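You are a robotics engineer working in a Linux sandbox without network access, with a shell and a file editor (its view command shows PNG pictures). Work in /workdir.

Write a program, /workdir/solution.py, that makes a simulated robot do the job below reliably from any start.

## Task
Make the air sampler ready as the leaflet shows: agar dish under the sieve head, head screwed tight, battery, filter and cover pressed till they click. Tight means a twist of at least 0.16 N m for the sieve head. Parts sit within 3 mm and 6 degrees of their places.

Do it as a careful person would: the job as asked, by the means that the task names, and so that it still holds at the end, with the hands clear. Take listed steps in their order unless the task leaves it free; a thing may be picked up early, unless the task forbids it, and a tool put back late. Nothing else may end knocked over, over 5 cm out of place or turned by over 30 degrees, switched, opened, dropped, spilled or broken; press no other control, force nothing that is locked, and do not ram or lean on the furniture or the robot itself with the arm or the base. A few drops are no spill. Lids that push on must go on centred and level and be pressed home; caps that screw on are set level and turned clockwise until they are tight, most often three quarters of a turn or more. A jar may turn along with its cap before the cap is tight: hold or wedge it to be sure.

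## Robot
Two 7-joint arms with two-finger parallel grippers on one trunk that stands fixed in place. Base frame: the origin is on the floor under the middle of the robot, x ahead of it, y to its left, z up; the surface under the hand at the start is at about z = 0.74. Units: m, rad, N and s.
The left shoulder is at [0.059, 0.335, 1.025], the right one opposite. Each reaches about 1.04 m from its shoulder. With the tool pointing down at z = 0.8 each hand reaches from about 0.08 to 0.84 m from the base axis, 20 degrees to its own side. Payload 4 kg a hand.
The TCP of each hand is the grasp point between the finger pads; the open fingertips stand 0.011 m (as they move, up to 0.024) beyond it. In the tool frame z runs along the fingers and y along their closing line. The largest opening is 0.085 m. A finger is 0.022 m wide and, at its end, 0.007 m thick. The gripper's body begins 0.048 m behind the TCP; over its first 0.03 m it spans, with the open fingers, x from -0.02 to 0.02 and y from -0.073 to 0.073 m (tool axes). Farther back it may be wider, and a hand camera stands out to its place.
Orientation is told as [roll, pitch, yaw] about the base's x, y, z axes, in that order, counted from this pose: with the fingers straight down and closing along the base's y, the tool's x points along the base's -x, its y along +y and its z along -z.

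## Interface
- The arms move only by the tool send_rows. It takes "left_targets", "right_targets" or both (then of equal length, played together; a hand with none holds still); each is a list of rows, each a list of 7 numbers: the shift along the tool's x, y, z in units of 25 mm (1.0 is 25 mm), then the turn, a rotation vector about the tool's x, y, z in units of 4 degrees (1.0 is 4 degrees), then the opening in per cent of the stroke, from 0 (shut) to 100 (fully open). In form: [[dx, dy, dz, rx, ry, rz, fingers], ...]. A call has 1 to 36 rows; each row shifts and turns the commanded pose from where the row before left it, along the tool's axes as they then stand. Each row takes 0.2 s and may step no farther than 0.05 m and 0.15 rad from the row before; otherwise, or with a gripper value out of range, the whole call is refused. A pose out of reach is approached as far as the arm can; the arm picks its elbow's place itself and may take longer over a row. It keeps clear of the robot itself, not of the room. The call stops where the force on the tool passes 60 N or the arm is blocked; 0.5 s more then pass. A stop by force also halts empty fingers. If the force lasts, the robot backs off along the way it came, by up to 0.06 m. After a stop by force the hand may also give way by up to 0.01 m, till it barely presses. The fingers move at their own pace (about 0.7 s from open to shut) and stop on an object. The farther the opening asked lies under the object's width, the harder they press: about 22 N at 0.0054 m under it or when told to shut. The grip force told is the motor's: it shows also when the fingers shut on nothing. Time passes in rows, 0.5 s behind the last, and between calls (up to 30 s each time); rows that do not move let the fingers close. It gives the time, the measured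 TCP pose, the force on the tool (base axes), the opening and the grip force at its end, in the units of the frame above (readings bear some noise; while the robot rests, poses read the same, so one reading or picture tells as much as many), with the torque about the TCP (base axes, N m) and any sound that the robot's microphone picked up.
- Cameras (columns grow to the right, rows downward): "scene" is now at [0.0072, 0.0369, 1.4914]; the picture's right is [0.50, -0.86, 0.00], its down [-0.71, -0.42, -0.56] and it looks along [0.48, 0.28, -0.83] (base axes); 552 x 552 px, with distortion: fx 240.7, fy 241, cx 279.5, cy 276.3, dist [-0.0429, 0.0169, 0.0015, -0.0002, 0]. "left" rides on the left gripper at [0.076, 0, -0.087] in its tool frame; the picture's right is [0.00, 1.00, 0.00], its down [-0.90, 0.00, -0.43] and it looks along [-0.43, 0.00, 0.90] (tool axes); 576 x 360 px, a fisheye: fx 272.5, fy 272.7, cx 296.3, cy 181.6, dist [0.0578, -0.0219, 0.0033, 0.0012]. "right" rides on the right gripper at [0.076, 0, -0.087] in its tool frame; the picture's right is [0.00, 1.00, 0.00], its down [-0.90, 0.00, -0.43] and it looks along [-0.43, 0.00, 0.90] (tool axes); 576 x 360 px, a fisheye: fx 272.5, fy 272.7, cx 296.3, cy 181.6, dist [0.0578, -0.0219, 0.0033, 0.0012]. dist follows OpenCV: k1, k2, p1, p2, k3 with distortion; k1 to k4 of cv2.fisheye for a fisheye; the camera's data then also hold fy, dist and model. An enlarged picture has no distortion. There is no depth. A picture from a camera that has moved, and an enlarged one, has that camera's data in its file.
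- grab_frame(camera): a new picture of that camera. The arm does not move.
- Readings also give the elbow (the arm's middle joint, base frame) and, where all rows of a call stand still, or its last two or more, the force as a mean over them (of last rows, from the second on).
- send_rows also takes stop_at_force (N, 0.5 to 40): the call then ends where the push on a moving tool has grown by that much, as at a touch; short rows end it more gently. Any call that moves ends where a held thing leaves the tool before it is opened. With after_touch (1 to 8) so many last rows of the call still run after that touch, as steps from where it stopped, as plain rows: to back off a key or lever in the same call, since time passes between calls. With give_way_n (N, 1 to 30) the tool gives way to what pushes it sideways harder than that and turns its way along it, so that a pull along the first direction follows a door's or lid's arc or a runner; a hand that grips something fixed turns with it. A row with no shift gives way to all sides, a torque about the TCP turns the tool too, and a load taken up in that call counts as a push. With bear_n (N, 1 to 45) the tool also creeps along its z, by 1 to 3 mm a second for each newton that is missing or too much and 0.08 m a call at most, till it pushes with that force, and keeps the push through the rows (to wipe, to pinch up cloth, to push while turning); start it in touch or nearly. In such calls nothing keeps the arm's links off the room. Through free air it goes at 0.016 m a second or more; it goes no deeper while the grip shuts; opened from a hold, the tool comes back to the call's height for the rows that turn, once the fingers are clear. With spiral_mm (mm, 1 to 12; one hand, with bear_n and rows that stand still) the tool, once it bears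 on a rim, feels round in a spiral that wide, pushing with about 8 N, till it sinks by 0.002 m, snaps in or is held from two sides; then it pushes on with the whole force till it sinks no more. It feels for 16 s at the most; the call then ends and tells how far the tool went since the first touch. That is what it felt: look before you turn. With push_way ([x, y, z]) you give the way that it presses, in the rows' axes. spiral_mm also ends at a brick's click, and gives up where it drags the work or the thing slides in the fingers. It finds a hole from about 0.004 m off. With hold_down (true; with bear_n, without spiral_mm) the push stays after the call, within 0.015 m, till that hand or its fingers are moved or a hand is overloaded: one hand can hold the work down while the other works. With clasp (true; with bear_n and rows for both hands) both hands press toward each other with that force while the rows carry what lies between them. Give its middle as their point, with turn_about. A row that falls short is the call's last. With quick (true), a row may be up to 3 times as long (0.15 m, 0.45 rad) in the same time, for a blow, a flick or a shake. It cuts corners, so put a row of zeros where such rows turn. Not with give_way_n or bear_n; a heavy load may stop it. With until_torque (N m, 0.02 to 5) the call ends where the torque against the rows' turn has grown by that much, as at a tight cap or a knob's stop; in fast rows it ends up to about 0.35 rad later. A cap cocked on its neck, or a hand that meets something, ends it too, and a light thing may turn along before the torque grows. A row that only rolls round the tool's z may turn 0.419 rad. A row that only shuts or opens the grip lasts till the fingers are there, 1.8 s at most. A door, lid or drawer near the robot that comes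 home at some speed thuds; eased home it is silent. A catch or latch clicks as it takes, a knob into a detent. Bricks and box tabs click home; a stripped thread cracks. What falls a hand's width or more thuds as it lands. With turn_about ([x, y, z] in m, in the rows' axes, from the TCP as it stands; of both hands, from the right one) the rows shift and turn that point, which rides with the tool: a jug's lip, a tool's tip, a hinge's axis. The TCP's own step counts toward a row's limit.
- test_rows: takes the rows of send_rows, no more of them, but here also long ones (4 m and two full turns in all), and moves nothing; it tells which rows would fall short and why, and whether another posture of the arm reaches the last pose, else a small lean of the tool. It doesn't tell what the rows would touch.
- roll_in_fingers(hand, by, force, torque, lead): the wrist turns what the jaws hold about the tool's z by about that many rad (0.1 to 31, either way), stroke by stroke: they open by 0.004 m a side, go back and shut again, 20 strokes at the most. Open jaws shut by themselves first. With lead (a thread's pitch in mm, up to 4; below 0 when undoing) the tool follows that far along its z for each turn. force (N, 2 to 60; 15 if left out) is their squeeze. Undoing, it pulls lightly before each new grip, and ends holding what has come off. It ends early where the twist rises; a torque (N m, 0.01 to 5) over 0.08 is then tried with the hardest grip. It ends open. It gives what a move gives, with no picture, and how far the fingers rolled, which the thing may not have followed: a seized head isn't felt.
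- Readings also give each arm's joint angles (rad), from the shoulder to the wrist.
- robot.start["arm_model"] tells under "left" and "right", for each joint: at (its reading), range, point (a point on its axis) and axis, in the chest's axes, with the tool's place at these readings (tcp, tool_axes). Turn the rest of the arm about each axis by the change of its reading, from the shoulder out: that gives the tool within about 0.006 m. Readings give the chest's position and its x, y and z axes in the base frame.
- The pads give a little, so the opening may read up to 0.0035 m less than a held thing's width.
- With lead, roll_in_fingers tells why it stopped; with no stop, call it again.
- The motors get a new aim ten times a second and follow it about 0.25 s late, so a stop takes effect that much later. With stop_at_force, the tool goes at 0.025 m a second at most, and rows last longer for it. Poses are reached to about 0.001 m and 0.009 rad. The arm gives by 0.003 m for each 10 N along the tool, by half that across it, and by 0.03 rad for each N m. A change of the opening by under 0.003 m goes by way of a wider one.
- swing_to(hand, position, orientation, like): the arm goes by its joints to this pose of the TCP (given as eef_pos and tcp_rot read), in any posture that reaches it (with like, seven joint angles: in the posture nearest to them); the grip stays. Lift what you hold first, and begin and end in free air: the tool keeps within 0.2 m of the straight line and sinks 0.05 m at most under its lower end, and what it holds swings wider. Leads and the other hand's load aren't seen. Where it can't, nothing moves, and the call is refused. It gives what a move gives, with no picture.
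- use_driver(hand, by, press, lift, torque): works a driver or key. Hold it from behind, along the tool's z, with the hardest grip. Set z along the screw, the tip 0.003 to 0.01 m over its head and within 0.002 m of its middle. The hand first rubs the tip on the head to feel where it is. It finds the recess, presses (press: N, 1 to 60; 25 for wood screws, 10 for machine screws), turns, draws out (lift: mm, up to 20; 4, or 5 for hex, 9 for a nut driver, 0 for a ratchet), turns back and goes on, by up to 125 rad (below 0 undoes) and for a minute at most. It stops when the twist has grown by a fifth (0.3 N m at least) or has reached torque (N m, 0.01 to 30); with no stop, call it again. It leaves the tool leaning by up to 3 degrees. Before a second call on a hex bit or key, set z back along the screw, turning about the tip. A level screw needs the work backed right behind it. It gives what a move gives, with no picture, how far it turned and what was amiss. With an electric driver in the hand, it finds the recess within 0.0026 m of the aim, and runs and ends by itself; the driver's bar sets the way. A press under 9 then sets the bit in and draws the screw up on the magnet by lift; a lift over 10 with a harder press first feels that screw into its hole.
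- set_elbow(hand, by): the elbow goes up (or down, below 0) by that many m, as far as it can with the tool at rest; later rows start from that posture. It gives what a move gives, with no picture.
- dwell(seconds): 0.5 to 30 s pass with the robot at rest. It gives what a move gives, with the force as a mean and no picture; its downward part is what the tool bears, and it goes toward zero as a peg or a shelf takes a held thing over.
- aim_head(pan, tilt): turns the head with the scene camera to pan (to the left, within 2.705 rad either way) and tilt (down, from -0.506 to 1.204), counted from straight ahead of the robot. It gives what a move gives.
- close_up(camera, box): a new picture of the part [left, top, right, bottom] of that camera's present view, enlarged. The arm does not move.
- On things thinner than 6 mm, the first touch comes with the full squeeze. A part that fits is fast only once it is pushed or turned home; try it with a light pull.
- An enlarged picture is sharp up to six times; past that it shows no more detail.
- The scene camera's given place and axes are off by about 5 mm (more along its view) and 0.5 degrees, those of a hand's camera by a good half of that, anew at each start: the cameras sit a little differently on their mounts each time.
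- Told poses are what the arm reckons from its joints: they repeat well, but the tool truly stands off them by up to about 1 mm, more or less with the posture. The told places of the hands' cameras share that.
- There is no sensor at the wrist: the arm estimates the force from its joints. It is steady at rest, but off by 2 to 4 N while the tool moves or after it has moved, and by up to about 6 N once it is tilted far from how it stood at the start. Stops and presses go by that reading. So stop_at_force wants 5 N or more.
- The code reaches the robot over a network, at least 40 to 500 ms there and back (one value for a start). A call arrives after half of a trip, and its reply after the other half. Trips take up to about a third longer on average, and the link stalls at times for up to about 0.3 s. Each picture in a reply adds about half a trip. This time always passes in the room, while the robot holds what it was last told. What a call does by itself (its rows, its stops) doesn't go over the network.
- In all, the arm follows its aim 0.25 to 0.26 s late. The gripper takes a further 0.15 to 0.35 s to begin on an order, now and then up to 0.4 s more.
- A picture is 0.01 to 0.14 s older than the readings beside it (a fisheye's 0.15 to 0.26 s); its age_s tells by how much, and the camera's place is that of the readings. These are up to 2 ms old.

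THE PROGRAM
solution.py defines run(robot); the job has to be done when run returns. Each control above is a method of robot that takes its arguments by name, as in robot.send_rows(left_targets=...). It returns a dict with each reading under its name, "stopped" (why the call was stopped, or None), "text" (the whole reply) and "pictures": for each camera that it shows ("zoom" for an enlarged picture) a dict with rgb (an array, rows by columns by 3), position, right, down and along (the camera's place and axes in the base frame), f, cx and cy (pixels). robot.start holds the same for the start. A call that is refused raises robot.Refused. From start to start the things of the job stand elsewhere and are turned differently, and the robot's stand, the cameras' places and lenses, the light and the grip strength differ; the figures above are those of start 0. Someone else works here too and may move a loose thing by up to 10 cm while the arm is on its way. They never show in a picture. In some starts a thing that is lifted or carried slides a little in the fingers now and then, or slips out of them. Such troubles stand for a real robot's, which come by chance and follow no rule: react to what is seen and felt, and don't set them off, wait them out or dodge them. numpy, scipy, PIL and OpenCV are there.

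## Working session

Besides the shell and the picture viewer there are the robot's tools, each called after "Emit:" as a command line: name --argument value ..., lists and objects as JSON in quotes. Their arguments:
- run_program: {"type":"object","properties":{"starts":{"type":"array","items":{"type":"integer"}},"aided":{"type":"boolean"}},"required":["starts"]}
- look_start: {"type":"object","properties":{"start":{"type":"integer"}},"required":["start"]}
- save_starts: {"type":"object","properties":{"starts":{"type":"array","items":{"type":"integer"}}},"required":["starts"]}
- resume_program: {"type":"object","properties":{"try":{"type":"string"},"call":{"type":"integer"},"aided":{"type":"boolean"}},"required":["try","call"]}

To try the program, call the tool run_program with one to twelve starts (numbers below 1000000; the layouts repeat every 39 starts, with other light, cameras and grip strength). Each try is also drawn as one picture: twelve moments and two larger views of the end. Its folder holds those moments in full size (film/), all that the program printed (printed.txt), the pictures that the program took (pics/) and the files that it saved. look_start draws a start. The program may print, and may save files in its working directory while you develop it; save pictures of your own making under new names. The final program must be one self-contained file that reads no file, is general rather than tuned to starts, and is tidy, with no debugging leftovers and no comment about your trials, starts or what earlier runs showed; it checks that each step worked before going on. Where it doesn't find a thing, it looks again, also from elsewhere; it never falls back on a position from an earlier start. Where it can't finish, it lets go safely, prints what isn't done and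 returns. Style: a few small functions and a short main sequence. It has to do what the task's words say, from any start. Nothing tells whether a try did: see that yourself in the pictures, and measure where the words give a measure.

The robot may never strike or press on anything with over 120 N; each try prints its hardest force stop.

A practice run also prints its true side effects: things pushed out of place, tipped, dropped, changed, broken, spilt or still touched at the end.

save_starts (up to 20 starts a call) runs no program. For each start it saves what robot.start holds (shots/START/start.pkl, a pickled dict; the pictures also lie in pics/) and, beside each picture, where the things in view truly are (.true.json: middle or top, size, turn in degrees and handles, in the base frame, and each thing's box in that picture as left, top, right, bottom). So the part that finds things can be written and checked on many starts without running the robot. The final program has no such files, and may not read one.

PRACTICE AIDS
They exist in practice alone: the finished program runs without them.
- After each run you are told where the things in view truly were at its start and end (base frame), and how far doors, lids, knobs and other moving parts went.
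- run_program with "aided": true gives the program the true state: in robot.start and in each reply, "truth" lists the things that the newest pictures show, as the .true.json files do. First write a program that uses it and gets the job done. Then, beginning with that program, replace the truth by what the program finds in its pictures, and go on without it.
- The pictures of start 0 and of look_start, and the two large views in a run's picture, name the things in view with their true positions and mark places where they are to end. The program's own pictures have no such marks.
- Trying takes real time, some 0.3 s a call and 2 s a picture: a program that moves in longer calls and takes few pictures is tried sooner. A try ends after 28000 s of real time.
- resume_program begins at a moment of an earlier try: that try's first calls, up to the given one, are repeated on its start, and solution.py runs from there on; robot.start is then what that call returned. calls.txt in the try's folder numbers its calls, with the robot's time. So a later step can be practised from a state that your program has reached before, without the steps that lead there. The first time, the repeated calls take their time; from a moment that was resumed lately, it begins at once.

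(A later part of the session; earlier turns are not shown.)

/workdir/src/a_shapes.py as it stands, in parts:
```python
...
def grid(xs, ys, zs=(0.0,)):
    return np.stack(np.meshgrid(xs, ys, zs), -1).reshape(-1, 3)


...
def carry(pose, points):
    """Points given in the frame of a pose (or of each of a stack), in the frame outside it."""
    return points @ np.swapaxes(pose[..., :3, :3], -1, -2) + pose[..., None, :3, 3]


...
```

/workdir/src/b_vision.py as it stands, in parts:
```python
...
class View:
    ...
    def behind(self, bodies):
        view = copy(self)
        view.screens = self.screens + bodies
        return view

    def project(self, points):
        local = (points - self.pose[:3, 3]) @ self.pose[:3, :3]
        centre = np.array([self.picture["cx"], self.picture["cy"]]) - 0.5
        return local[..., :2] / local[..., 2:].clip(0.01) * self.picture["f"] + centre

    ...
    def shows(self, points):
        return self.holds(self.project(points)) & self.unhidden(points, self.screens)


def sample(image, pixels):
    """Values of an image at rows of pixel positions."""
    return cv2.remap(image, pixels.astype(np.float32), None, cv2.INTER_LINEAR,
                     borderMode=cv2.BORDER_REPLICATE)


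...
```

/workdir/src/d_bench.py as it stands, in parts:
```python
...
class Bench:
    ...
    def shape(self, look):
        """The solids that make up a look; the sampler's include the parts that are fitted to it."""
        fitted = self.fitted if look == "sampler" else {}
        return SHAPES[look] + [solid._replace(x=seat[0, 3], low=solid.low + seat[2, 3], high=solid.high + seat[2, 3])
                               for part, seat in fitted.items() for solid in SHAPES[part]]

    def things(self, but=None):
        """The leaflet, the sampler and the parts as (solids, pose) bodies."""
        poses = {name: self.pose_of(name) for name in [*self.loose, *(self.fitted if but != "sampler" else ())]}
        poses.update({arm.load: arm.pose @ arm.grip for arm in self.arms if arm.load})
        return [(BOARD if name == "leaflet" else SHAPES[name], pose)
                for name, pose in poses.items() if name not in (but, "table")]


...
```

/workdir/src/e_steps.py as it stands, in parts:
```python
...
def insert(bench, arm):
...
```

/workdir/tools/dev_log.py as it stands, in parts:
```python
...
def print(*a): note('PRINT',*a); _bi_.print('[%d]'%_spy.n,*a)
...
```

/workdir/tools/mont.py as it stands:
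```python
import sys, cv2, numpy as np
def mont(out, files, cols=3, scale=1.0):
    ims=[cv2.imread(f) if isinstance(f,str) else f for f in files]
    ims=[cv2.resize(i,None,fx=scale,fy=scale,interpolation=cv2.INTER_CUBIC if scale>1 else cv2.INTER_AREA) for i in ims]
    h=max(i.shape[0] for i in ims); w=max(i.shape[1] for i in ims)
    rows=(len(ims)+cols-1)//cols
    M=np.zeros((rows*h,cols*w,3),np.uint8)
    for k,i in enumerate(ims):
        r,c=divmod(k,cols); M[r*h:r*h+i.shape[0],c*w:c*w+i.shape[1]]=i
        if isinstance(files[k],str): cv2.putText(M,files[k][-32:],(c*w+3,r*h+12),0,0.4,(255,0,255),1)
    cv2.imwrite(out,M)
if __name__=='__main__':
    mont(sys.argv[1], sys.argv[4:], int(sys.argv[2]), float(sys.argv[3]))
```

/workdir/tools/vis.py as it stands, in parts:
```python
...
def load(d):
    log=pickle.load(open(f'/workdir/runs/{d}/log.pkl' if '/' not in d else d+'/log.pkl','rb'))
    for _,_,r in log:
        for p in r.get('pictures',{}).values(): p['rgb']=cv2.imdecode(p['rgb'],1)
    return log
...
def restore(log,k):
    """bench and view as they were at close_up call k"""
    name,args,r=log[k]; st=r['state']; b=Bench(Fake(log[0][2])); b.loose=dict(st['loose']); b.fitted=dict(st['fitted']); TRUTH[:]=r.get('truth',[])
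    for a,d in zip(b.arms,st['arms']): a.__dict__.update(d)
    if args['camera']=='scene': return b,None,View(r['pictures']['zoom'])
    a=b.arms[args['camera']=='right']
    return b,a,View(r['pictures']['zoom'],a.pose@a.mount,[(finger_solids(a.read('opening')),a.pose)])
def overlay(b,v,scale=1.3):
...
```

Emit:
run_program --starts '[54,80,81,82,83,85,86,89,90,91,92,93]' --aided true

```text
start 54: the program ran to its end; ended at 359 s after 182 calls; force stops 0; side effects: none; picture: runs/026_start54/film.png
truly, at the start (base frame, m): air sampler middle [0.513, -0.146, 0.772], turned 152.0 degrees; agar dish middle [0.497, -0.354, 0.747], turned -101.0 degrees; battery pack middle [0.653, 0.022, 0.765], turned -120.0 degrees; exhaust filter middle [0.708, 0.046, 0.764], turned 122.0 degrees; sieve head middle [0.572, -0.006, 0.756], turned -178.0 degrees; dust cover middle [0.342, -0.183, 0.753], turned -173.0 degrees; leaflet middle [0.775, -0.161, 0.887], turned -135.0 degrees
truly, at the end (base frame, m): air sampler middle [0.513, -0.146, 0.772], turned 152.0 degrees; agar dish middle [0.465, -0.12, 0.807], turned -99.0 degrees; battery pack middle [0.573, -0.178, 0.813], turned 152.0 degrees; exhaust filter middle [0.523, -0.152, 0.814], turned 124.0 degrees; sieve head middle [0.464, -0.12, 0.808], turned -174.0 degrees; dust cover middle [0.464, -0.12, 0.831], turned -171.0 degrees
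[182] The air sampler is ready.

start 80: the program ran to its end; ended at 615 s after 254 calls; force stops 0; side effects: none; picture: runs/026_start80/film.png
truly, at the start (base frame, m): air sampler middle [0.407, 0.376, 0.772], turned 29.0 degrees; agar dish middle [0.35, 0.198, 0.747], turned 79.0 degrees; battery pack middle [0.337, 0.593, 0.765], turned -126.0 degrees; exhaust filter middle [0.481, 0.567, 0.764], turned -127.0 degrees; sieve head middle [0.449, 0.226, 0.756], turned -88.0 degrees; dust cover middle [0.379, 0.112, 0.753], turned 35.0 degrees; leaflet middle [0.609, 0.367, 0.887], turned -91.0 degrees
truly, at the end (base frame, m): air sampler middle [0.407, 0.376, 0.772], turned 29.0 degrees; agar dish middle [0.456, 0.403, 0.807], turned 84.0 degrees; battery pack middle [0.348, 0.343, 0.813], turned -151.0 degrees; exhaust filter middle [0.397, 0.371, 0.814], turned -170.0 degrees; sieve head middle [0.455, 0.403, 0.808], turned -90.0 degrees; dust cover middle [0.379, 0.112, 0.753], turned 35.0 degrees; tin middle [0.178, 0.88, 0.748], turned -90.0 degrees; logger middle [0.108, 0.955, 0.748], turned -6.0 degrees
truly, parts that move: sample box right lid wing turns from 90 (shut) to 0 (open) degrees: 0 at the start, 0 to 0 on the way, 0 at the end; sample box right back ear turns from 90 (shut) to 0 (open) degrees: 0 at the start, 0 to 0 on the way, 0 at the end; sample box right side turns from 90 (shut) to 0 (open) degrees: 0 at the start, 0 to 0 on the way, 0 at the end; sample box right front ear turns from 90 (shut) to 0 (open) degrees: -0 at the start, -0 to -0 on the way, -0 at the end; sample box lid turns from 90 (shut) to 0 (open) degrees: -0 at the start, -0 to -0 on the way, -0 at the end; sample box back wall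 turns from 90 (shut) to 0 (open) degrees: -0 at the start, -0 to -0 on the way, -0 at the end; sample box lid flap turns from 90 (shut) to 0 (open) degrees: 0 at the start, 0 to 0 on the way, 0 at the end
[148] Trouble: the head does not sit in its place
[155] Trouble: the dish does not sit in its place
[171] Trouble: the dish is nowhere to be seen
[187] Trouble: the dish is nowhere to be seen
[203] Trouble: the dish is nowhere to be seen
[219] Trouble: the dish is nowhere to be seen
[235] Trouble: the dish is nowhere to be seen
[251] Trouble: the dish is nowhere to be seen
[254] Not fitted and secured: dish, head, cover

start 81: the program ran to its end; ended at 344 s after 174 calls; force stops 0; side effects: none; picture: runs/026_start81/film.png
truly, at the start (base frame, m): air sampler middle [0.345, 0.318, 0.772], turned -32.0 degrees; agar dish middle [0.434, 0.185, 0.747], turned 82.0 degrees; battery pack middle [0.306, 0.491, 0.765], turned -122.0 degrees; exhaust filter middle [0.289, 0.554, 0.764], turned 172.0 degrees; sieve head middle [0.319, 0.096, 0.756], turned 141.0 degrees; dust cover middle [0.442, 0.089, 0.753], turned 60.0 degrees; leaflet middle [0.549, 0.396, 0.887], turned -88.0 degrees
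truly, at the end (base frame, m): air sampler middle [0.345, 0.317, 0.772], turned -32.0 degrees; agar dish middle [0.391, 0.288, 0.807], turned 80.0 degrees; battery pack middle [0.287, 0.354, 0.814], turned 148.0 degrees; exhaust filter middle [0.335, 0.324, 0.814], turned 172.0 degrees; sieve head middle [0.392, 0.288, 0.808], turned 137.0 degrees; dust cover middle [0.392, 0.288, 0.831], turned 60.0 degrees; tin middle [0.128, 0.88, 0.748], turned -90.0 degrees; logger middle [0.058, 0.955, 0.748], turned -6.0 degrees
[26] Trouble: stopped in row 5 (left hand): the held thing left the tool; the commanded pose is now the measured one
[174] The air sampler is ready.

start 82: the program ran to its end; ended at 393 s after 186 calls; force stops 0; side effects: none; picture: runs/026_start82/film.png
truly, at the start (base frame, m): air sampler middle [0.617, -0.002, 0.772], turned 112.0 degrees; agar dish middle [0.553, -0.269, 0.747], turned 81.0 degrees; battery pack middle [0.711, 0.099, 0.765], turned 138.0 degrees; exhaust filter middle [0.763, 0.076, 0.764], turned -80.0 degrees; sieve head middle [0.564, -0.167, 0.756], turned 31.0 degrees; dust cover middle [0.425, -0.172, 0.753], turned -14.0 degrees; leaflet middle [0.831, -0.074, 0.887], turned -135.0 degrees
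truly, at the end (base frame, m): air sampler middle [0.616, -0.002, 0.772], turned 112.0 degrees; agar dish middle [0.596, 0.049, 0.807], turned 77.0 degrees; battery pack middle [0.642, -0.065, 0.813], turned 112.0 degrees; exhaust filter middle [0.621, -0.014, 0.814], turned -82.0 degrees; sieve head middle [0.596, 0.049, 0.808], turned 14.0 degrees; dust cover middle [0.596, 0.049, 0.831], turned -17.0 degrees
[186] The air sampler is ready.

start 83: the program ran to its end; ended at 438 s after 196 calls; force stops 0; side effects: none; picture: runs/026_start83/film.png
truly, at the start (base frame, m): air sampler middle [0.409, 0.281, 0.772], turned 87.0 degrees; agar dish middle [0.349, 0.074, 0.747], turned -5.0 degrees; battery pack middle [0.523, 0.55, 0.765], turned 163.0 degrees; exhaust filter middle [0.405, 0.448, 0.764], turned -88.0 degrees; sieve head middle [0.518, 0.233, 0.756], turned 123.0 degrees; dust cover middle [0.486, 0.121, 0.753], turned -105.0 degrees; leaflet middle [0.664, 0.31, 0.887], turned -90.0 degrees
truly, at the end (base frame, m): air sampler middle [0.409, 0.281, 0.772], turned 88.0 degrees; agar dish middle [0.411, 0.336, 0.807], turned -7.0 degrees; battery pack middle [0.406, 0.213, 0.814], turned 87.0 degrees; exhaust filter middle [0.408, 0.269, 0.814], turned -89.0 degrees; sieve head middle [0.411, 0.336, 0.808], turned 127.0 degrees; dust cover middle [0.411, 0.336, 0.831], turned -108.0 degrees; tin middle [0.228, 0.83, 0.748], turned -90.0 degrees; logger middle [0.158, 0.905, 0.748], turned -6.0 degrees
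[29] Trouble: stopped in row 1 (left hand): the held thing left the tool; the commanded pose is now the measured one
[196] The air sampler is ready.

start 85: the program ran to its end; ended at 387 s after 180 calls; force stops 0; side effects: none; picture: runs/026_start85/film.png
truly, at the start (base frame, m): air sampler middle [0.597, -0.102, 0.772], turned 90.0 degrees; agar dish middle [0.384, -0.198, 0.747], turned 163.0 degrees; battery pack middle [0.703, 0.067, 0.765], turned 133.0 degrees; exhaust filter middle [0.732, 0.034, 0.764], turned -133.0 degrees; sieve head middle [0.458, -0.221, 0.756], turned 44.0 degrees; dust cover middle [0.384, -0.321, 0.753], turned -63.0 degrees; leaflet middle [0.771, -0.209, 0.887], turned -130.0 degrees
truly, at the end (base frame, m): air sampler middle [0.597, -0.102, 0.772], turned 90.0 degrees; agar dish middle [0.596, -0.047, 0.807], turned 165.0 degrees; battery pack middle [0.597, -0.17, 0.814], turned 90.0 degrees; exhaust filter middle [0.597, -0.114, 0.814], turned -137.0 degrees; sieve head middle [0.597, -0.047, 0.808], turned 10.0 degrees; dust cover middle [0.597, -0.047, 0.831], turned -60.0 degrees
[180] The air sampler is ready.

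start 86: the program ran to its end; ended at 374 s after 173 calls; force stops 0; side effects: none; picture: runs/026_start86/film.png
truly, at the start (base frame, m): air sampler middle [0.634, -0.049, 0.772], turned -167.0 degrees; agar dish middle [0.48, -0.015, 0.747], turned 140.0 degrees; battery pack middle [0.577, 0.096, 0.765], turned 102.0 degrees; exhaust filter middle [0.791, 0.065, 0.764], turned 25.0 degrees; sieve head middle [0.547, -0.232, 0.756], turned 38.0 degrees; dust cover middle [0.381, -0.265, 0.753], turned -108.0 degrees; leaflet middle [0.759, -0.179, 0.887], turned -135.0 degrees
truly, at the end (base frame, m): air sampler middle [0.634, -0.049, 0.772], turned -167.0 degrees; agar dish middle [0.581, -0.061, 0.807], turned 141.0 degrees; battery pack middle [0.7, -0.034, 0.814], turned 13.0 degrees; exhaust filter middle [0.646, -0.046, 0.814], turned 28.0 degrees; sieve head middle [0.581, -0.061, 0.808], turned 2.0 degrees; dust cover middle [0.581, -0.061, 0.831], turned -102.0 degrees
[173] The air sampler is ready.

start 89: the program ran to its end; ended at 367 s after 184 calls; force stops 0; side effects: none; picture: runs/026_start89/film.png
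truly, at the start (base frame, m): air sampler middle [0.404, 0.378, 0.772], turned -69.0 degrees; agar dish middle [0.238, 0.179, 0.747], turned -61.0 degrees; battery pack middle [0.325, 0.561, 0.765], turned 125.0 degrees; exhaust filter middle [0.325, 0.678, 0.764], turned -51.0 degrees; sieve head middle [0.375, 0.212, 0.756], turned -45.0 degrees; dust cover middle [0.267, 0.08, 0.753], turned 70.0 degrees; leaflet middle [0.564, 0.36, 0.887], turned -90.0 degrees
truly, at the end (base frame, m): air sampler middle [0.404, 0.378, 0.772], turned -69.0 degrees; agar dish middle [0.424, 0.326, 0.807], turned -80.0 degrees; battery pack middle [0.38, 0.441, 0.813], turned 111.0 degrees; exhaust filter middle [0.4, 0.389, 0.814], turned -50.0 degrees; sieve head middle [0.424, 0.326, 0.808], turned -42.0 degrees; dust cover middle [0.424, 0.326, 0.831], turned 68.0 degrees; tin middle [0.128, 0.88, 0.748], turned -90.0 degrees; logger middle [0.058, 0.955, 0.748], turned -6.0 degrees
truly, parts that move: sample box right lid wing turns from 90 (shut) to 0 (open) degrees: 0 at the start, 0 to 0 on the way, 0 at the end; sample box right back ear turns from 90 (shut) to 0 (open) degrees: 0 at the start, 0 to 0 on the way, 0 at the end; sample box right side turns from 90 (shut) to 0 (open) degrees: 0 at the start, 0 to 0 on the way, 0 at the end
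[184] The air sampler is ready.

start 90: the program ran to its end; ended at 328 s after 167 calls; force stops 0; side effects: none; picture: runs/026_start90/film.png
truly, at the start (base frame, m): air sampler middle [0.433, 0.366, 0.772], turned -126.0 degrees; agar dish middle [0.496, 0.103, 0.747], turned 59.0 degrees; battery pack middle [0.29, 0.27, 0.765], turned 167.0 degrees; exhaust filter middle [0.491, 0.545, 0.764], turned -173.0 degrees; sieve head middle [0.414, 0.059, 0.756], turned -173.0 degrees; dust cover middle [0.325, 0.133, 0.753], turned -38.0 degrees; leaflet middle [0.614, 0.305, 0.887], turned -89.0 degrees
truly, at the end (base frame, m): air sampler middle [0.433, 0.366, 0.772], turned -126.0 degrees; agar dish middle [0.401, 0.322, 0.807], turned 60.0 degrees; battery pack middle [0.473, 0.421, 0.813], turned -126.0 degrees; exhaust filter middle [0.44, 0.376, 0.814], turned -169.0 degrees; sieve head middle [0.4, 0.321, 0.808], turned -163.0 degrees; dust cover middle [0.4, 0.321, 0.831], turned -34.0 degrees; tin middle [0.178, 0.83, 0.748], turned -90.0 degrees; logger middle [0.108, 0.905, 0.748], turned -6.0 degrees; desiccant middle [0.248, 0.9, 0.748], turned 7.0 degrees
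[167] The air sampler is ready.

start 91: the program ran to its end; ended at 329 s after 166 calls; force stops 0; side effects: none; picture: runs/026_start91/film.png
truly, at the start (base frame, m): air sampler middle [0.694, 0.104, 0.772], turned -144.0 degrees; agar dish middle [0.354, 0.001, 0.747], turned -2.0 degrees; battery pack middle [0.606, 0.169, 0.765], turned -118.0 degrees; exhaust filter middle [0.658, 0.21, 0.764], turned -42.0 degrees; sieve head middle [0.507, 0.021, 0.756], turned -144.0 degrees; dust cover middle [0.452, -0.068, 0.753], turned -13.0 degrees; leaflet middle [0.724, -0.073, 0.887], turned -135.0 degrees
truly, at the end (base frame, m): air sampler middle [0.694, 0.104, 0.772], turned -144.0 degrees; agar dish middle [0.649, 0.071, 0.807], turned -6.0 degrees; battery pack middle [0.749, 0.144, 0.813], turned 36.0 degrees; exhaust filter middle [0.703, 0.111, 0.814], turned 54.0 degrees; sieve head middle [0.649, 0.072, 0.808], turned -147.0 degrees; dust cover middle [0.649, 0.072, 0.831], turned -9.0 degrees
[166] The air sampler is ready.

start 92: the program ran to its end; ended at 406 s after 197 calls; force stops 0; side effects: none; picture: runs/026_start92/film.png
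truly, at the start (base frame, m): air sampler middle [0.319, 0.406, 0.772], turned -91.0 degrees; agar dish middle [0.3, 0.1, 0.747], turned 77.0 degrees; battery pack middle [0.276, 0.579, 0.765], turned 173.0 degrees; exhaust filter middle [0.462, 0.636, 0.764], turned -136.0 degrees; sieve head middle [0.341, 0.229, 0.756], turned -57.0 degrees; dust cover middle [0.433, 0.088, 0.753], turned -111.0 degrees; leaflet middle [0.553, 0.323, 0.887], turned -90.0 degrees
truly, at the end (base frame, m): air sampler middle [0.319, 0.406, 0.772], turned -91.0 degrees; agar dish middle [0.319, 0.351, 0.807], turned 86.0 degrees; battery pack middle [0.32, 0.474, 0.813], turned -90.0 degrees; exhaust filter middle [0.319, 0.418, 0.814], turned -138.0 degrees; sieve head middle [0.319, 0.351, 0.808], turned -54.0 degrees; dust cover middle [0.319, 0.351, 0.831], turned -105.0 degrees; tin middle [0.128, 0.83, 0.748], turned -90.0 degrees; logger middle [0.058, 0.905, 0.748], turned -6.0 degrees; desiccant middle [0.198, 0.9, 0.748], turned 7.0 degrees
truly, parts that move: sample box right back ear turns from 90 (shut) to 0 (open) degrees: 0 at the start, 0 to 0 on the way, 0 at the end; sample box right lid wing turns from 90 (shut) to 0 (open) degrees: 0 at the start, 0 to 0 on the way, 0 at the end; sample box right side turns from 90 (shut) to 0 (open) degrees: 0 at the start, 0 to 0 on the way, 0 at the end
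[75] Trouble: the head is no longer where it was
[197] The air sampler is ready.

start 93: the program ran to its end; ended at 376 s after 171 calls; force stops 0; side effects: none; picture: runs/026_start93/film.png
truly, at the start (base frame, m): air sampler middle [0.513, -0.146, 0.772], turned 152.0 degrees; agar dish middle [0.497, -0.354, 0.747], turned -101.0 degrees; battery pack middle [0.653, 0.022, 0.765], turned -120.0 degrees; exhaust filter middle [0.708, 0.046, 0.764], turned 122.0 degrees; sieve head middle [0.572, -0.006, 0.756], turned -178.0 degrees; dust cover middle [0.342, -0.183, 0.753], turned -173.0 degrees; leaflet middle [0.775, -0.161, 0.887], turned -135.0 degrees
truly, at the end (base frame, m): air sampler middle [0.513, -0.146, 0.772], turned 152.0 degrees; agar dish middle [0.465, -0.12, 0.807], turned -99.0 degrees; battery pack middle [0.573, -0.178, 0.813], turned 152.0 degrees; exhaust filter middle [0.523, -0.152, 0.814], turned 117.0 degrees; sieve head middle [0.464, -0.12, 0.808], turned -176.0 degrees; dust cover middle [0.464, -0.12, 0.831], turned -171.0 degrees
[171] The air sampler is ready.
```

```bash
cd /workdir; grep -E "seat" runs/026_start80/notes.txt | head -24 | cut -c1-170; for n in battery filter dish head cover; do echo $n $(grep -h "seat score $n" runs/026*/notes.txt | awk '{printf "%.2f\n",$NF}' | sort -n | tr '\n' ' '); done; python3 tools/t_screw.py 026_54 026_80 026_81 026_82 026_83 026_85 026_86 026_89 026_90 026_91 026_92 026_93 | sed 's/ s0 F\[[^]]*\]//g' | cut -c1-1100; awk -F'[][ ]' '$2>=70 && $2<=82' runs/026_start92/notes.txt | grep head | cut -c1-170
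```

```text
[37 78]   seat battery 0.9953 <-0.0 0.4 1.0 | 0.0 0.0 -0.1> MISS [-0.6  0.9  1.5] tilt 0
[37 78]   seat score battery 0.992
[54 112]   seat filter 0.8306 <-0.6 -0.4 -0.8 | 0.0 0.4 -0.5> MISS [-0.2 -0.1 -0.9] tilt 0
[54 112]   seat score filter 0.6994
[56 116]   seat dish 0 <0.0 -0.0 0.0 | 0.0 0.0 -0.0> MISS [105.1 205.9  61.1] tilt 0
[71 144]   seat dish 0.6429 <-0.2 -0.1 0.6 | -0.0 0.8 -0.4> MISS [-0.1  0.5  1.7] tilt 0
[71 144]   seat score dish 0.8228
[75 151]   seat head 0 <0.0 0.0 0.0 | 0.0 0.0 0.0> MISS [  6.6 176.7  61.7] tilt 0
[88 177]   seat head 0.7947 <-0.3 0.2 -0.6 | -0.0 0.0 0.3> MISS [0.1 0.2 0. ] tilt 0
[88 177]   seat score head 0.2833
[143 304]   seat head 0.6773 <0.0 -0.1 -0.2 | -0.0 -0.1 -0.0> MISS [ 0.6 -0.3  0.1] tilt 0
[143 304]   seat score head 0.1149
[145 308]   seat head 0.5729 <-0.0 -0.0 -0.1 | 0.0 -0.0 0.2> MISS [0.5 0.7 0.2] tilt 0
[145 308]   seat score head 0.1278
[148 311]   seat head 0.5625 <0.0 -0.0 -0.2 | -0.0 -0.0 0.2> MISS [0.5 0.7 0.3] tilt 0
[148 311]   seat score head 0.1238
[152 316]   seat dish 0.1724 <0.0 -0.0 0.0 | -0.0 0.0 -0.0> MISS [-0.5  0.8  0.9] tilt 0
[155 332]   seat dish 0.1724 <0.0 -0.0 0.0 | -0.0 0.0 0.0> MISS [-0.2  0.5  1. ] tilt 0
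[158 341]   seat dish 0.1724 <-0.0 -0.0 0.0 | -0.0 0.0 -0.0> MISS [-0.1  0.6  1.1] tilt 0
[165 357]   seat dish 0.08475 <0.1 -0.0 0.0 | -0.0 -0.0 -0.0> MISS [-0.8  0.6  1.1] tilt 0
[167 363]   seat dish 0 <-0.0 -0.0 0.0 | -0.0 0.0 0.0> MISS [-0.7 -0.5  1. ] tilt 0
[169 370]   seat dish 0.08511 <-0.1 -0.2 0.2 | 0.0 -0.1 0.1> MISS [-0.5  0.9  1.3] tilt 0
[171 382]   seat dish 0 <0.0 0.0 0.0 | 0.0 0.0 0.0> MISS [-1.3  2.6  1. ] tilt 0
[174 387]   seat dish 0 <0.0 -0.0 0.0 | 0.0 0.0 -0.0> MISS [-1.7  2.2  1. ] tilt 0
battery 0.91 0.93 0.93 0.93 0.94 0.94 0.94 0.95 0.97 0.97 0.98 0.99
filter 0.22 0.70 0.80 0.85 0.86 0.86 0.87 0.88 0.88 0.89 0.90 0.93
dish 0.80 0.82 0.86 0.90 0.93 0.94 0.96 0.96 0.97 0.98 0.99 0.99 1.00
head 0.11 0.12 0.13 0.16 0.19 0.28 0.33 0.34 0.37 0.39 0.44 0.45 0.52 0.54 0.54 0.55 0.56 0.56 0.57 0.57 0.59 0.62 0.63 0.63 0.64 0.64 0.65
cover 0.97 0.98 0.99 0.99 0.99 0.99 0.99 0.99 0.99 1.00 1.00
026_54 right 464.0 -120.1 836.3 | -147.9 -0.1 0.1>  grip 16.8
   [120 z16.0 tw0.06] [-120 z15.0 tw-0.04] [1 z14.0 tw-0.01] [121 z13.0 tw0.05] [-119 z12.0 tw0.03] [1 z11.0 tw-0.01] [122 z10.0 tw-0.03] [-118 z9.0 tw0.03] [-16 z8.0 tw0.22] -12:0.2 -8:0.29 -5:0.29 -1:0.29 0:0.32 0:0.22 0:0.29 0:0.14 0:0.14 0:0.4 [0 z8.0 tw0.39] 0:0.25 0:0.17 0:0.1 0:0.24 0:0.26 0:0.41 [0 z8.0 tw0.43]
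026_80 left 455.2 403.0 836.8 | -90.7 0.2 0.1>  grip 21.5
   [120 z16.0 tw0.13] [-120 z15.0 tw-0.15] [0 z14.0 tw0.14] [120 z13.0 tw0.07] [-119 z12.0 tw-0.08] [0 z11.0 tw0] [120 z10.0 tw-0.03] [-120 z9.0 tw0.07] [-18 z8.0 tw0.1] -15:0.16 -11:0.51 -7:0.42 -3:0.29 -1:0.56 [-1 z8.0 tw0.46] -1:0.42 [-1 z8.0 tw0.42]
026_81 left 391.2 288.1 837.1 | -152.0 -0.1 -0.0>  grip 26.8
   [120 z16.0 tw0.02] [-120 z15.0 tw-0.01] [1 z14.0 tw0.02] [121 z13.0 tw0.11] [-119 z12.0 tw-0.15] [1 z11.0 tw-0.09] [122 z10.0 tw0.12] [-119 z9.0 tw0.23] [-16 z8.0 tw0.19] -13:0.26 -9:0.34 -5:0.46 -1:0.49 0:0.9 [0 z8.0 tw0.66] 0:0.55 [0 z8.0 tw0.52]
026_82 left 597.0 47.3 836.3 | 172.0 -0.0 0.4>  grip 29.6
   [120 z16.0 tw-0.03] [-119 z15.0 tw0.09] [0 z14.0 tw0.06] [121 z13.0 tw0.02] [-118 z12.0 tw0.04] [2 z11.0 tw0.06] [122 z10.0 tw0.05] [-118 z9.0 tw0.11] [-15 z8.0 tw0.14] -12:0.35 -8:0.28 -4:0.3 0:0.48 0:0.62 [0 z8.0 tw0.55] 0:0.29 0:0.14 0:0.33 [0 z8.0 tw0.11] 0:0.5 [0 z8.0 tw0.49] 0:0.42 [0 z8.0 tw0.36]
026_83 left 411.7 336.6 836.7 | 147.5 0.0 0.1>  grip 28.2
   [80 z17.0 tw-0.02] [160 z16.0 tw0.07] [-120 z15.0 tw-0.17 s1 F[-3 -3  0]] [-40 z15.0 tw0.19 s1 F[-3 -2  3]] [40 z14.0 tw0.14 s1 F[-2 -2  0]] [120 z13.0 tw0.07 s1 F[-3 -2  3]] [-160 z13.0 tw-0.03 s1 F[-2 -2  3]] [-80 z12.0 tw-0.08 s1 F[-1 -2  0]] [0 z11.0 tw-0.01 s1 F[-2 -2  3]] [80 z11.0 tw-0.02 s1 F[-2 -1  3]] [160 z10.0 tw0.02 s1 F[-3 -2  3]] [-120 z9.0 tw-0.04 s1 F[-2 -2  3]] [-40 z9.0 tw0.03 s1 F[-3 -2  3]] [-17 z8.0 tw0.2 s1 F[-2 -2  1]] -13:0.3 -10:0.25 -6:0.49 -2:0.53 0:0.85 [0 z8.0 tw0.68 s1 F[-2 -2  0]] 0:0.39 [0 z8.0 tw0.32 s1 F[-1 -4  0]]
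026_85 left 598.5 -47.7 836.2 | 150.2 -0.2 0.2>  grip 41.3
   [121 z16.0 tw0] [-119 z15.0 tw0.03] [1 z14.0 tw0.09] [122 z13.0 tw-0.04] [-118 z12.0 tw0.08] [2 z11.0 tw0.14] [122 z10.0 tw0.1] [-118 z9.0 tw0.09] [-15 z8.0 tw0.18] -12:0.23 -8:0.29 -4:0.31 0:0.26 0:0.83 [0 z8.0 tw0.86] 0:0.84 [0 z8.0 tw0.8]
026_86 right 580.6 -61.8 836.5 | -107.2 0.1 0.2>  grip 31.2
   [121 z16.0 tw0.07] [-119 z15.0 tw0.12] [1 z14.0 tw0.06] [121 z13.0 tw0.03] [-119 z12.0 tw-0.02] [1 z11.0 tw-0.02] [121 z10.0 tw0.02] [-119 z9.0 tw0.02] [-16 z8.0 tw0.21] -12:0.22 -8:0.28 -4:0.3 0:0.31 0:0.75 [0 z8.0 tw0.73] 0:0.67 [0 z8.0 tw0.72]
026_89 left 423.6 326.0 837.0 | 150.6 0.2 0.0>  grip 22.5
   [80 z17.0 tw-0.03] [161 z16.0 tw0.12] [-120 z15.0 tw0.04] [-40 z15.0 tw0.02] [40 z14.0 tw-0.21] [120 z13.0 tw0.01] [-160 z13.0 tw0.01] [-79 z12.0 tw-0.1] [1 z11.0 tw-0.07] [81 z11.0 tw0.01] [161 z10.0 tw0.03] [-119 z9.0 tw-0.09] [-39 z9.0 tw0.1] [-16 z8.0 tw0.15] -12:0.15 -9:0.15 -5:0.19 -1:0.23 0:0.31 0:0.33 [0 z8.0 tw0.39] 0:0.6 [0 z8.0 tw0.63]
026_90 left 400.4 321.4 836.7 | -66.0 0.1 0.1>  grip 34.2
   [120 z16.0 tw0] [-120 z15.0 tw0.01] [0 z14.0 tw0] [121 z13.0 tw0.05] [-119 z12.0 tw0.09] [1 z11.0 tw0.08] [121 z10.0 tw0.03] [-119 z9.0 tw0.05] [-16 z8.0 tw0.15] -13:0.22 -9:0.35 -5:0.25 -1:0.17 0:0.63 [0 z8.0 tw0.69] 0:0.87 [0 z8.0 tw0.71]
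026_91 left 648.9 71.6 836.7 | -84.2 0.1 0.0>  grip 38.9
   [120 z16.0 tw-0.03] [-120 z15.0 tw0.04] [1 z14.0 tw0.04] [121 z13.0 tw0.05] [-119 z12.0 tw-0.04] [1 z11.0 tw0.03] [121 z10.0 tw0.04] [-119 z9.0 tw-0.02] [-16 z8.0 tw0.18] -13:0.17 -9:0.27 -5:0.15 -1:0 0:0.45 [0 z8.0 tw0.46] 0:-0.05 0:0.6 [0 z8.0 tw0.88]
026_92 left 318.7 351.2 836.9 | 139.4 0.0 0.1>  grip 13.1
   [79 z17.0 tw0.02] [159 z16.0 tw-0.01] [-122 z15.0 tw-0.04] [-41 z15.0 tw-0.03] [39 z14.0 tw-0.01] [119 z13.0 tw0.05] [-161 z13.0 tw0.03] [-80 z12.0 tw-0.02] [0 z11.0 tw0.01] [80 z11.0 tw0.07] [159 z10.0 tw0.09] [-121 z9.0 tw-0.03] [-40 z9.0 tw0.08] [-18 z8.0 tw0.25] -14:0.17 -10:0.23 -9:0.26 -9:0.16 -6:0.22 -2:0.38 [-2 z8.0 tw0.31] 0:0.29 0:0.47 [0 z8.0 tw0.33]
026_93 right 464.9 -120.0 837.1 | -147.6 0.1 0.2>  grip 41.3
   [120 z16.0 tw0.05] [-119 z15.0 tw0.02] [1 z14.0 tw0.03] [121 z13.0 tw0.01] [-119 z12.0 tw0.11] [1 z11.0 tw0.08] [122 z10.0 tw0.07] [-118 z9.0 tw-0.02] [-15 z8.0 tw0.12] -12:0.17 -8:0.23 -4:0.25 0:0.36 0:0.95 [0 z8.0 tw0.92] 0:0.93 [0 z8.0 tw0.82]
[71 144] plan take the head 0.3541 left <342.5 230.6 776.7 | -140.0 -8.0 -0.0> 0.054 0.07
[73 148]   local head 0.7984 <341.2 229.4 740.0 | -0.1 -0.0 0.0> MISS [0.2 0.4 0.1] tilt 0
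[73 148]   sighting head 0.972 0.7907 <341.2 229.4 740.0 | -0.1 -0.0 0.0> MISS [0.2 0.4 0.1] tilt 0
[73 148]   seat head 0.2346 <0.3 1.2 -0.8 | -0.0 0.3 -1.1> MISS [-20.6 121.5  60.9] tilt 0
[73 148] plan take the head 0.351 left <342.4 230.4 776.7 | -140.1 -8.0 -0.0> 0.054 0.07
[75 152]   local head 0.05674 <338.0 228.8 740.0 | -0.1 -0.0 0.0> MISS [79.  17.8  0.1] tilt 0
[75 152]   sighting head 0.9798 0.7817 <286.8 217.8 740.0 | 2.4 -0.0 0.0> MISS [27.8  6.8  0.1] tilt 0
[75 152]   seat head 0 <0.0 0.0 0.0 | 0.0 0.0 -0.0> MISS [ 59.9 139.9  61.7] tilt 0
[75 152] PRINT Trouble: the head is no longer where it was
[81 162] plan take the head 0.6673 left <290.1 218.5 777.5 | -167.6 -15.0 -0.0> 0.054 0.07
```

```bash
cd /workdir/tools && cat > /tmp/v.py <<'E'
from vis import *
log=load('026_start80'); ims=[]
ks=[k for k in range(80,149) if log[k][0]=='close_up']; print(ks)
for k in ks[-6:]:
    b,a,v=restore(log,k); im=overlay(b,v,.66); ims.append(np.vstack([im,cv2.resize((np.dstack([v.maps['metal']]*3)*255).astype(np.uint8),im.shape[:2])]))
cv2.imwrite('/workdir/tmp/o.png',np.hstack(ims[1:5]))
E
PYTHONPATH=.:$PYTHONPATH python3 /tmp/v.py
```

```text
[80, 81, 84, 88, 90, 92, 143, 145, 146, 148]
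```

View /workdir/tmp/o.png

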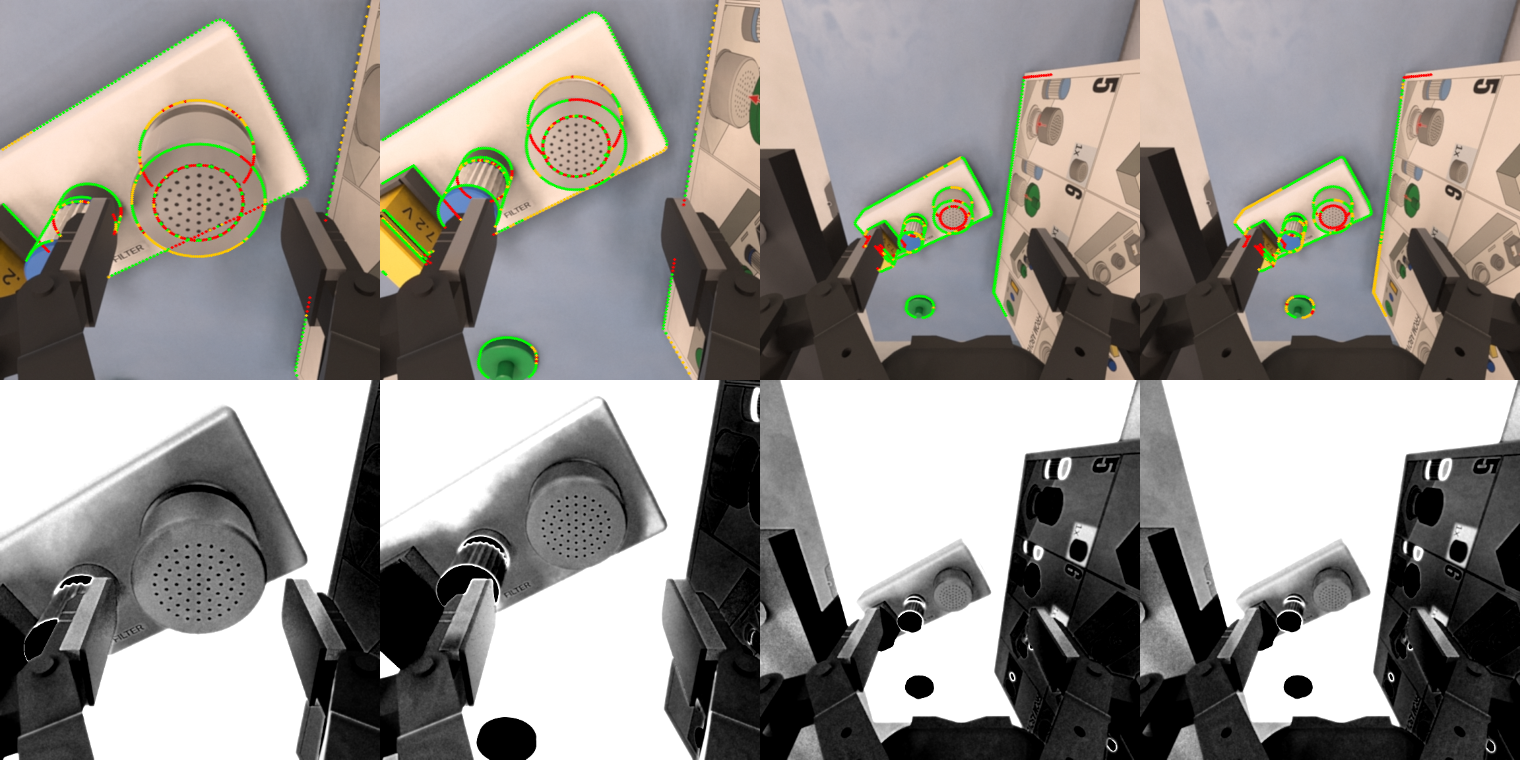

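```bash
cd /workdir && cat > tools/t_cast.py <<'E'
import sys; sys.path.insert(0,'tools')
from vis import *
import glob,os
from multiprocessing import Pool
def one(d):
    log=load(d); out=[]
    for k,(name,args,r) in enumerate(log):
        if name!='close_up' or 'state' not in r: continue
        b,a,v=restore(log,k)
        pts=carry(b.loose['table'],grid(np.arange(-.37,.37,.01),np.arange(-.2,.06,.01)))
        pts=pts[v.behind(b.things()).shows(pts)]
        if len(pts)<30: continue
        im=cv2.GaussianBlur(v.rgb,(0,0),.8)+8; red,blue=(np.log(im[...,j]/im[...,1]) for j in (0,2)); light=im.mean(2)
        px=v.project(pts)[None]; t=[np.median(sample(m,px)) for m in (red,blue,light)]
        table = (blue - red > 0.17) & (blue - red < 0.55) & (blue > 0.07) & (light > 90)
        e=[np.median(m[table]) for m in (red,blue,light)] if table.mean()>.02 else [-.15,.18,160]
        out.append((d,args['camera'],k,table.mean(),*t,*e))
    return out
runs=[os.path.basename(x) for p in sys.argv[1:] for x in sorted(glob.glob(f'runs/{p}*'))]
with Pool(2) as P: rows=sum(P.map(one,runs),[])
pickle.dump(rows,open('tmp/cast.pkl','wb'))
from collections import defaultdict
G=defaultdict(list)
for r in rows: G[r[:2]].append(r[3:])
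L=[]
for g,A in G.items():
    A=np.array(A); L.append((np.median(A[:,2]-A[:,1]),g,len(A),np.median(A[:,1:4],0),'fail %d'%(A[:,0]<=.02).sum(),'err',np.percentile(np.hypot(A[:,1]-A[:,4],A[:,2]-A[:,5]),[50,100]),'light',np.percentile(A[:,6]/A[:,3],[0,50,100])))
L.sort(key=lambda x:x[0])
for l in L[:22]+L[-8:]: print('%.2f'%l[0],*l[1:])
print('dark'); 
for l in sorted(L,key=lambda l:l[3][2])[:6]: print('%.2f'%l[0],*l[1:])
print(len(L))
E
time python3 tools/t_cast.py 015 021 024 025 026
```

```text
0.07 ('026_start80', 'left') 66 [ -0.     0.06 162.37] fail 66 err [0.19 0.21] light [0.86 0.99 1.31]
0.10 ('026_start81', 'scene') 2 [ -0.03   0.07 163.12] fail 2 err [0.16 0.16] light [0.98 0.98 0.98]
0.10 ('026_start90', 'left') 38 [ -0.02   0.08 170.52] fail 34 err [0.16 0.25] light [0.61 0.94 1.05]
0.12 ('024_start52', 'scene') 2 [ -0.08   0.04 154.13] fail 2 err [0.15 0.16] light [1.04 1.04 1.04]
0.14 ('026_start90', 'scene') 2 [ -0.04   0.1  159.5 ] fail 0 err [0.04 0.04] light [0.92 0.92 0.92]
0.15 ('025_start55', 'right') 17 [ -0.06   0.09 170.77] fail 0 err [0.03 0.05] light [0.71 0.89 0.97]
0.15 ('021_start40', 'left') 140 [ -0.09   0.06 142.77] fail 3 err [0.03 0.14] light [0.77 0.93 1.13]
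0.15 ('025_start57', 'scene') 2 [ -0.06   0.09 188.45] fail 0 err [0.02 0.02] light [1. 1. 1.]
0.15 ('024_start52', 'left') 44 [ -0.08   0.07 162.72] fail 3 err [0.03 0.25] light [0.64 0.95 0.99]
0.15 ('015_start5', 'right') 1 [ -0.07   0.09 192.71] fail 0 err [0.08 0.08] light [0.69 0.69 0.69]
0.16 ('021_start16', 'scene') 2 [ -0.08   0.07 151.9 ] fail 0 err [0.03 0.03] light [0.89 0.89 0.89]
0.16 ('026_start90', 'right') 1 [ -0.06   0.1  152.33] fail 0 err [0.09 0.09] light [0.66 0.66 0.66]
0.16 ('025_start53', 'left') 36 [ -0.09   0.07 161.  ] fail 0 err [0.01 0.03] light [0.91 0.98 1.06]
0.16 ('021_start46', 'right') 14 [ -0.08   0.08 165.45] fail 0 err [0.02 0.03] light [0.86 0.95 1.  ]
0.17 ('024_start48', 'scene') 2 [ -0.08   0.08 168.45] fail 0 err [0.02 0.02] light [0.94 0.94 0.94]
0.17 ('025_start48', 'scene') 2 [ -0.08   0.08 168.42] fail 0 err [0.02 0.02] light [0.94 0.94 0.94]
0.17 ('015_start3', 'left') 36 [ -0.08   0.09 159.34] fail 0 err [0.01 0.03] light [0.92 0.99 1.02]
0.17 ('021_start14', 'scene') 2 [ -0.07   0.1  150.48] fail 0 err [0.01 0.02] light [0.97 0.97 0.97]
0.17 ('021_start46', 'left') 21 [ -0.09   0.08 149.54] fail 0 err [0.01 0.03] light [0.88 0.96 0.98]
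0.18 ('025_start79', 'left') 36 [ -0.11   0.06 164.2 ] fail 5 err [0.02 0.14] light [0.86 0.98 1.02]
0.18 ('025_start57', 'right') 1 [ -0.07   0.12 167.47] fail 0 err [0.08 0.08] light [0.78 0.78 0.78]
0.18 ('025_start57', 'left') 40 [ -0.08   0.1  189.64] fail 0 err [0.02 0.04] light [0.89 0.96 1.02]
0.38 ('024_start49', 'left') 7 [ -0.17   0.2  140.19] fail 0 err [0.   0.01] light [0.94 0.99 1.05]
0.38 ('026_start85', 'left') 21 [ -0.2    0.18 152.53] fail 0 err [0.   0.01] light [0.94 0.99 1.01]
0.38 ('025_start88', 'right') 1 [ -0.19   0.19 137.87] fail 0 err [0. 0.] light [0.99 0.99 0.99]
0.38 ('025_start49', 'left') 34 [ -0.17   0.21 140.91] fail 0 err [0.   0.01] light [0.82 0.98 1.05]
0.39 ('021_start56', 'left') 34 [ -0.18   0.21 147.13] fail 0 err [0.   0.01] light [0.91 0.99 1.04]
0.41 ('025_start88', 'scene') 2 [ -0.2    0.21 145.84] fail 0 err [0. 0.] light [0.98 0.98 0.98]
0.41 ('024_start42', 'right') 1 [ -0.19   0.23 161.26] fail 0 err [0.06 0.06] light [0.87 0.87 0.87]
0.42 ('024_start44', 'scene') 2 [ -0.21   0.21 195.13] fail 0 err [0. 0.] light [0.95 0.95 0.95]
dark
0.33 ('026_start82', 'left') 21 [ -0.17   0.16 121.42] fail 0 err [0.   0.01] light [0.95 1.   1.07]
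0.22 ('021_start17', 'right') 7 [ -0.12   0.11 122.5 ] fail 0 err [0.   0.01] light [0.93 0.98 0.99]
0.25 ('026_start86', 'right') 23 [ -0.12   0.13 125.35] fail 0 err [0.   0.02] light [0.86 1.02 1.1 ]
0.20 ('021_start17', 'left') 50 [ -0.11   0.09 127.51] fail 0 err [0.01 0.01] light [0.93 0.98 1.12]
0.21 ('026_start86', 'left') 12 [ -0.1    0.12 133.73] fail 0 err [0.   0.01] light [0.97 0.98 1.01]
0.37 ('025_start49', 'scene') 2 [ -0.17   0.2  136.22] fail 0 err [0. 0.] light [0.99 0.99 0.99]
151
real	2m15.571s
user	4m22.230s
sys	0m3.390s
```

```bash
cd /workdir && cat > tools/t_cast2.py <<'E'
import sys; sys.path.insert(0,'tools')
from vis import *
import glob,os
from multiprocessing import Pool
rows=pickle.load(open('tmp/cast.pkl','rb'))
def one(d):
    log=load(d); out=[]
    def small(rgb): return cv2.GaussianBlur(rgb,(0,0),.8)[2::5,2::5].copy()
    for r in rows:
        if r[0]==d: out.append((r,small(log[r[2]][2]['pictures']['zoom']['rgb'])))
    r=next((r for r in rows if r[0]==d and r[1]=='scene'),None)
    if r: out.append(((d,'full',1)+r[3:],small(log[1][2]['pictures']['scene']['rgb'])))
    return out
with Pool(2) as P: R=sum(P.map(one,sorted({r[0] for r in rows})),[])
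pickle.dump(R,open('tmp/cast_small.pkl','wb'))
E
python3 tools/t_cast2.py; cat > tools/t_cast3.py <<'E'
import pickle,numpy as np,cv2
np.set_printoptions(precision=3,suppress=True,linewidth=170)
R=pickle.load(open('/workdir/tmp/cast_small.pkl','rb'))
def chans(im):
    im=im.astype(np.float32)+8; return np.log(im[...,0]/im[...,1]),np.log(im[...,2]/im[...,1]),im.mean(2)
def old(red,blue,light):
    t=(blue - red > 0.17) & (blue - red < 0.55) & (blue > 0.07) & (light > 90)
    return t if t.mean()>.02 else None
def mk(p,w,gl=.12):
    def f(red,blue,light):
        b=np.where((blue-red<.55)&(np.abs(blue+red-.02)<gl)&(light>90),blue-red,-1)
        t=b>max(np.percentile(b,p)-w,-.5)
        return t if t.any() else None
    return f
def test(f,show=False):
    E=[]
    for r,im in R:
        c=chans(im); t=f(*c); e=[np.median(m[t]) for m in c] if t is not None else [-.15,.18,160]
        E.append((np.hypot(e[0]-r[4],e[1]-r[5]),abs(np.log(e[2]/r[6]))))
    E=np.array(E)
    for cam in (('left','right'),('scene',),('full',)):
        m=np.array([r[1] in cam for r,_ in R]); print('  ',cam[0],np.percentile(E[m,0],[50,90,97,99.5,100]),np.percentile(E[m,1],[50,90,97,99.5,100]))
    return E
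if __name__=='__main__':
    print('sum',np.percentile([r[4]+r[5] for r,_ in R],[0,1,50,99,100]))
    print('old'); test(old)
    for p,w in [(97,.12),(95,.1),(92,.08),(92,.12),(88,.08),(85,.1)]:
        print(p,w); test(mk(p,w))
E
python3 tools/t_cast3.py
```

```text
sum [-0.073 -0.049  0.009  0.061  0.063]
old
   left [0.004 0.03  0.173 0.195 0.254] [0.02  0.085 0.147 0.373 1.018]
   scene [0.004 0.012 0.036 0.162 0.163] [0.025 0.045 0.064 0.111 0.112]
   full [0.057 0.085 0.09  0.14  0.156] [0.328 0.43  0.49  0.509 0.515]
97 0.12
   left [0.003 0.01  0.024 0.084 0.245] [0.017 0.058 0.109 0.362 1.021]
   scene [0.003 0.007 0.009 0.013 0.015] [0.019 0.041 0.055 0.056 0.057]
   full [0.058 0.085 0.091 0.093 0.094] [0.323 0.428 0.494 0.512 0.518]
95 0.1
   left [0.003 0.01  0.024 0.085 0.247] [0.017 0.058 0.111 0.368 1.018]
   scene [0.003 0.007 0.009 0.013 0.016] [0.019 0.04  0.054 0.056 0.057]
   full [0.056 0.086 0.091 0.094 0.094] [0.314 0.434 0.491 0.511 0.518]
92 0.08
   left [0.003 0.011 0.026 0.086 0.247] [0.017 0.059 0.118 0.37  1.018]
   scene [0.003 0.007 0.009 0.013 0.016] [0.019 0.04  0.054 0.056 0.057]
   full [0.057 0.092 0.199 0.201 0.202] [0.309 0.424 0.474 0.506 0.512]
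92 0.12
   left [0.003 0.01  0.024 0.082 0.245] [0.017 0.058 0.109 0.362 1.021]
   scene [0.003 0.006 0.009 0.013 0.015] [0.021 0.042 0.055 0.057 0.058]
   full [0.055 0.178 0.199 0.202 0.203] [0.309 0.422 0.468 0.506 0.512]
88 0.08
   left [0.003 0.01  0.024 0.086 0.247] [0.016 0.058 0.111 0.369 1.018]
   scene [0.003 0.007 0.009 0.013 0.015] [0.02  0.042 0.055 0.056 0.057]
   full [0.187 0.2   0.213 0.215 0.215] [0.125 0.39  0.421 0.483 0.503]
85 0.1
   left [0.003 0.01  0.024 0.087 0.245] [0.017 0.059 0.109 0.362 1.021]
   scene [0.003 0.006 0.008 0.01  0.015] [0.021 0.042 0.055 0.057 0.058]
   full [0.192 0.201 0.214 0.216 0.216] [0.087 0.146 0.188 0.325 0.367]
```

```bash
cd /workdir/tools && cat > /tmp/v.py <<'E'
from t_cast3 import *
f=mk(97,.12); E=test(f); ims=[]
for i in np.argsort(-(E[:,0]+.2*E[:,1]))[:16]:
    r,im=R[i]; t=f(*chans(im)); print(r[:3],np.array(r[4:7]),E[i],np.array([np.median(m[t]) for m in chans(im)]) if t is not None else None)
    m=im.copy()
    if t is not None: m[t]=[255,0,0]
    ims.append(cv2.resize(np.hstack([im,m])[...,::-1],(360,180)))
cv2.imwrite('/workdir/tmp/o.png',np.vstack([np.hstack(ims[k:k+4]) for k in range(0,16,4)]))
E
PYTHONPATH=.:$PYTHONPATH python3 /tmp/v.py
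```

```text
   left [0.003 0.01  0.024 0.084 0.245] [0.017 0.058 0.109 0.362 1.021]
   scene [0.003 0.007 0.009 0.013 0.015] [0.019 0.041 0.055 0.056 0.057]
   full [0.058 0.085 0.091 0.093 0.094] [0.323 0.428 0.494 0.512 0.518]
('021_start16', 'right', 11) [-0.003 -0.032 46.042] [0.245 0.786] [ -0.191   0.126 101.   ]
('024_start45', 'right', 105) [-0.103  0.091 44.273] [0.168 0.831] [ -0.242   0.185 101.667]
('024_start45', 'right', 41) [-0.106  0.086 48.198] [0.168 0.825] [ -0.241   0.185 110.   ]
('024_start45', 'right', 73) [-0.104  0.097 45.708] [0.164 0.812] [ -0.242   0.186 103.   ]
('025_start84', 'right', 11) [-0.165  0.162 43.103] [0.079 1.021] [ -0.236   0.196 119.667]
('015_start1', 'full', 1) [ -0.108   0.132 179.768] [0.085 0.497] [ -0.187   0.165 109.333]
('021_start15', 'full', 1) [ -0.16    0.158 172.51 ] [0.094 0.408] [ -0.249   0.187 114.667]
('024_start43', 'full', 1) [ -0.109   0.134 170.399] [0.091 0.414] [ -0.197   0.159 112.667]
('026_start90', 'full', 1) [ -0.039   0.098 159.698] [0.085 0.435] [ -0.12    0.124 103.333]
('026_start90', 'right', 9) [ -0.058   0.104 152.333] [0.088 0.418] [ -0.142   0.129 100.333]
('026_start83', 'full', 1) [ -0.084   0.121 158.52 ] [0.072 0.491] [-0.152  0.141 97.   ]
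('024_start48', 'full', 1) [ -0.083   0.082 168.444] [0.091 0.382] [ -0.17    0.109 115.   ]
('025_start48', 'full', 1) [ -0.083   0.082 168.41 ] [0.091 0.381] [ -0.17    0.109 115.   ]
('015_start3', 'full', 1) [ -0.113   0.14  164.32 ] [0.082 0.42 ] [ -0.192   0.165 108.   ]
('021_start18', 'full', 1) [ -0.156   0.16  201.906] [0.084 0.406] [ -0.237   0.185 134.5  ]
('024_start51', 'full', 1) [ -0.171   0.18  191.966] [0.078 0.429] [ -0.247   0.2   125.   ]
```

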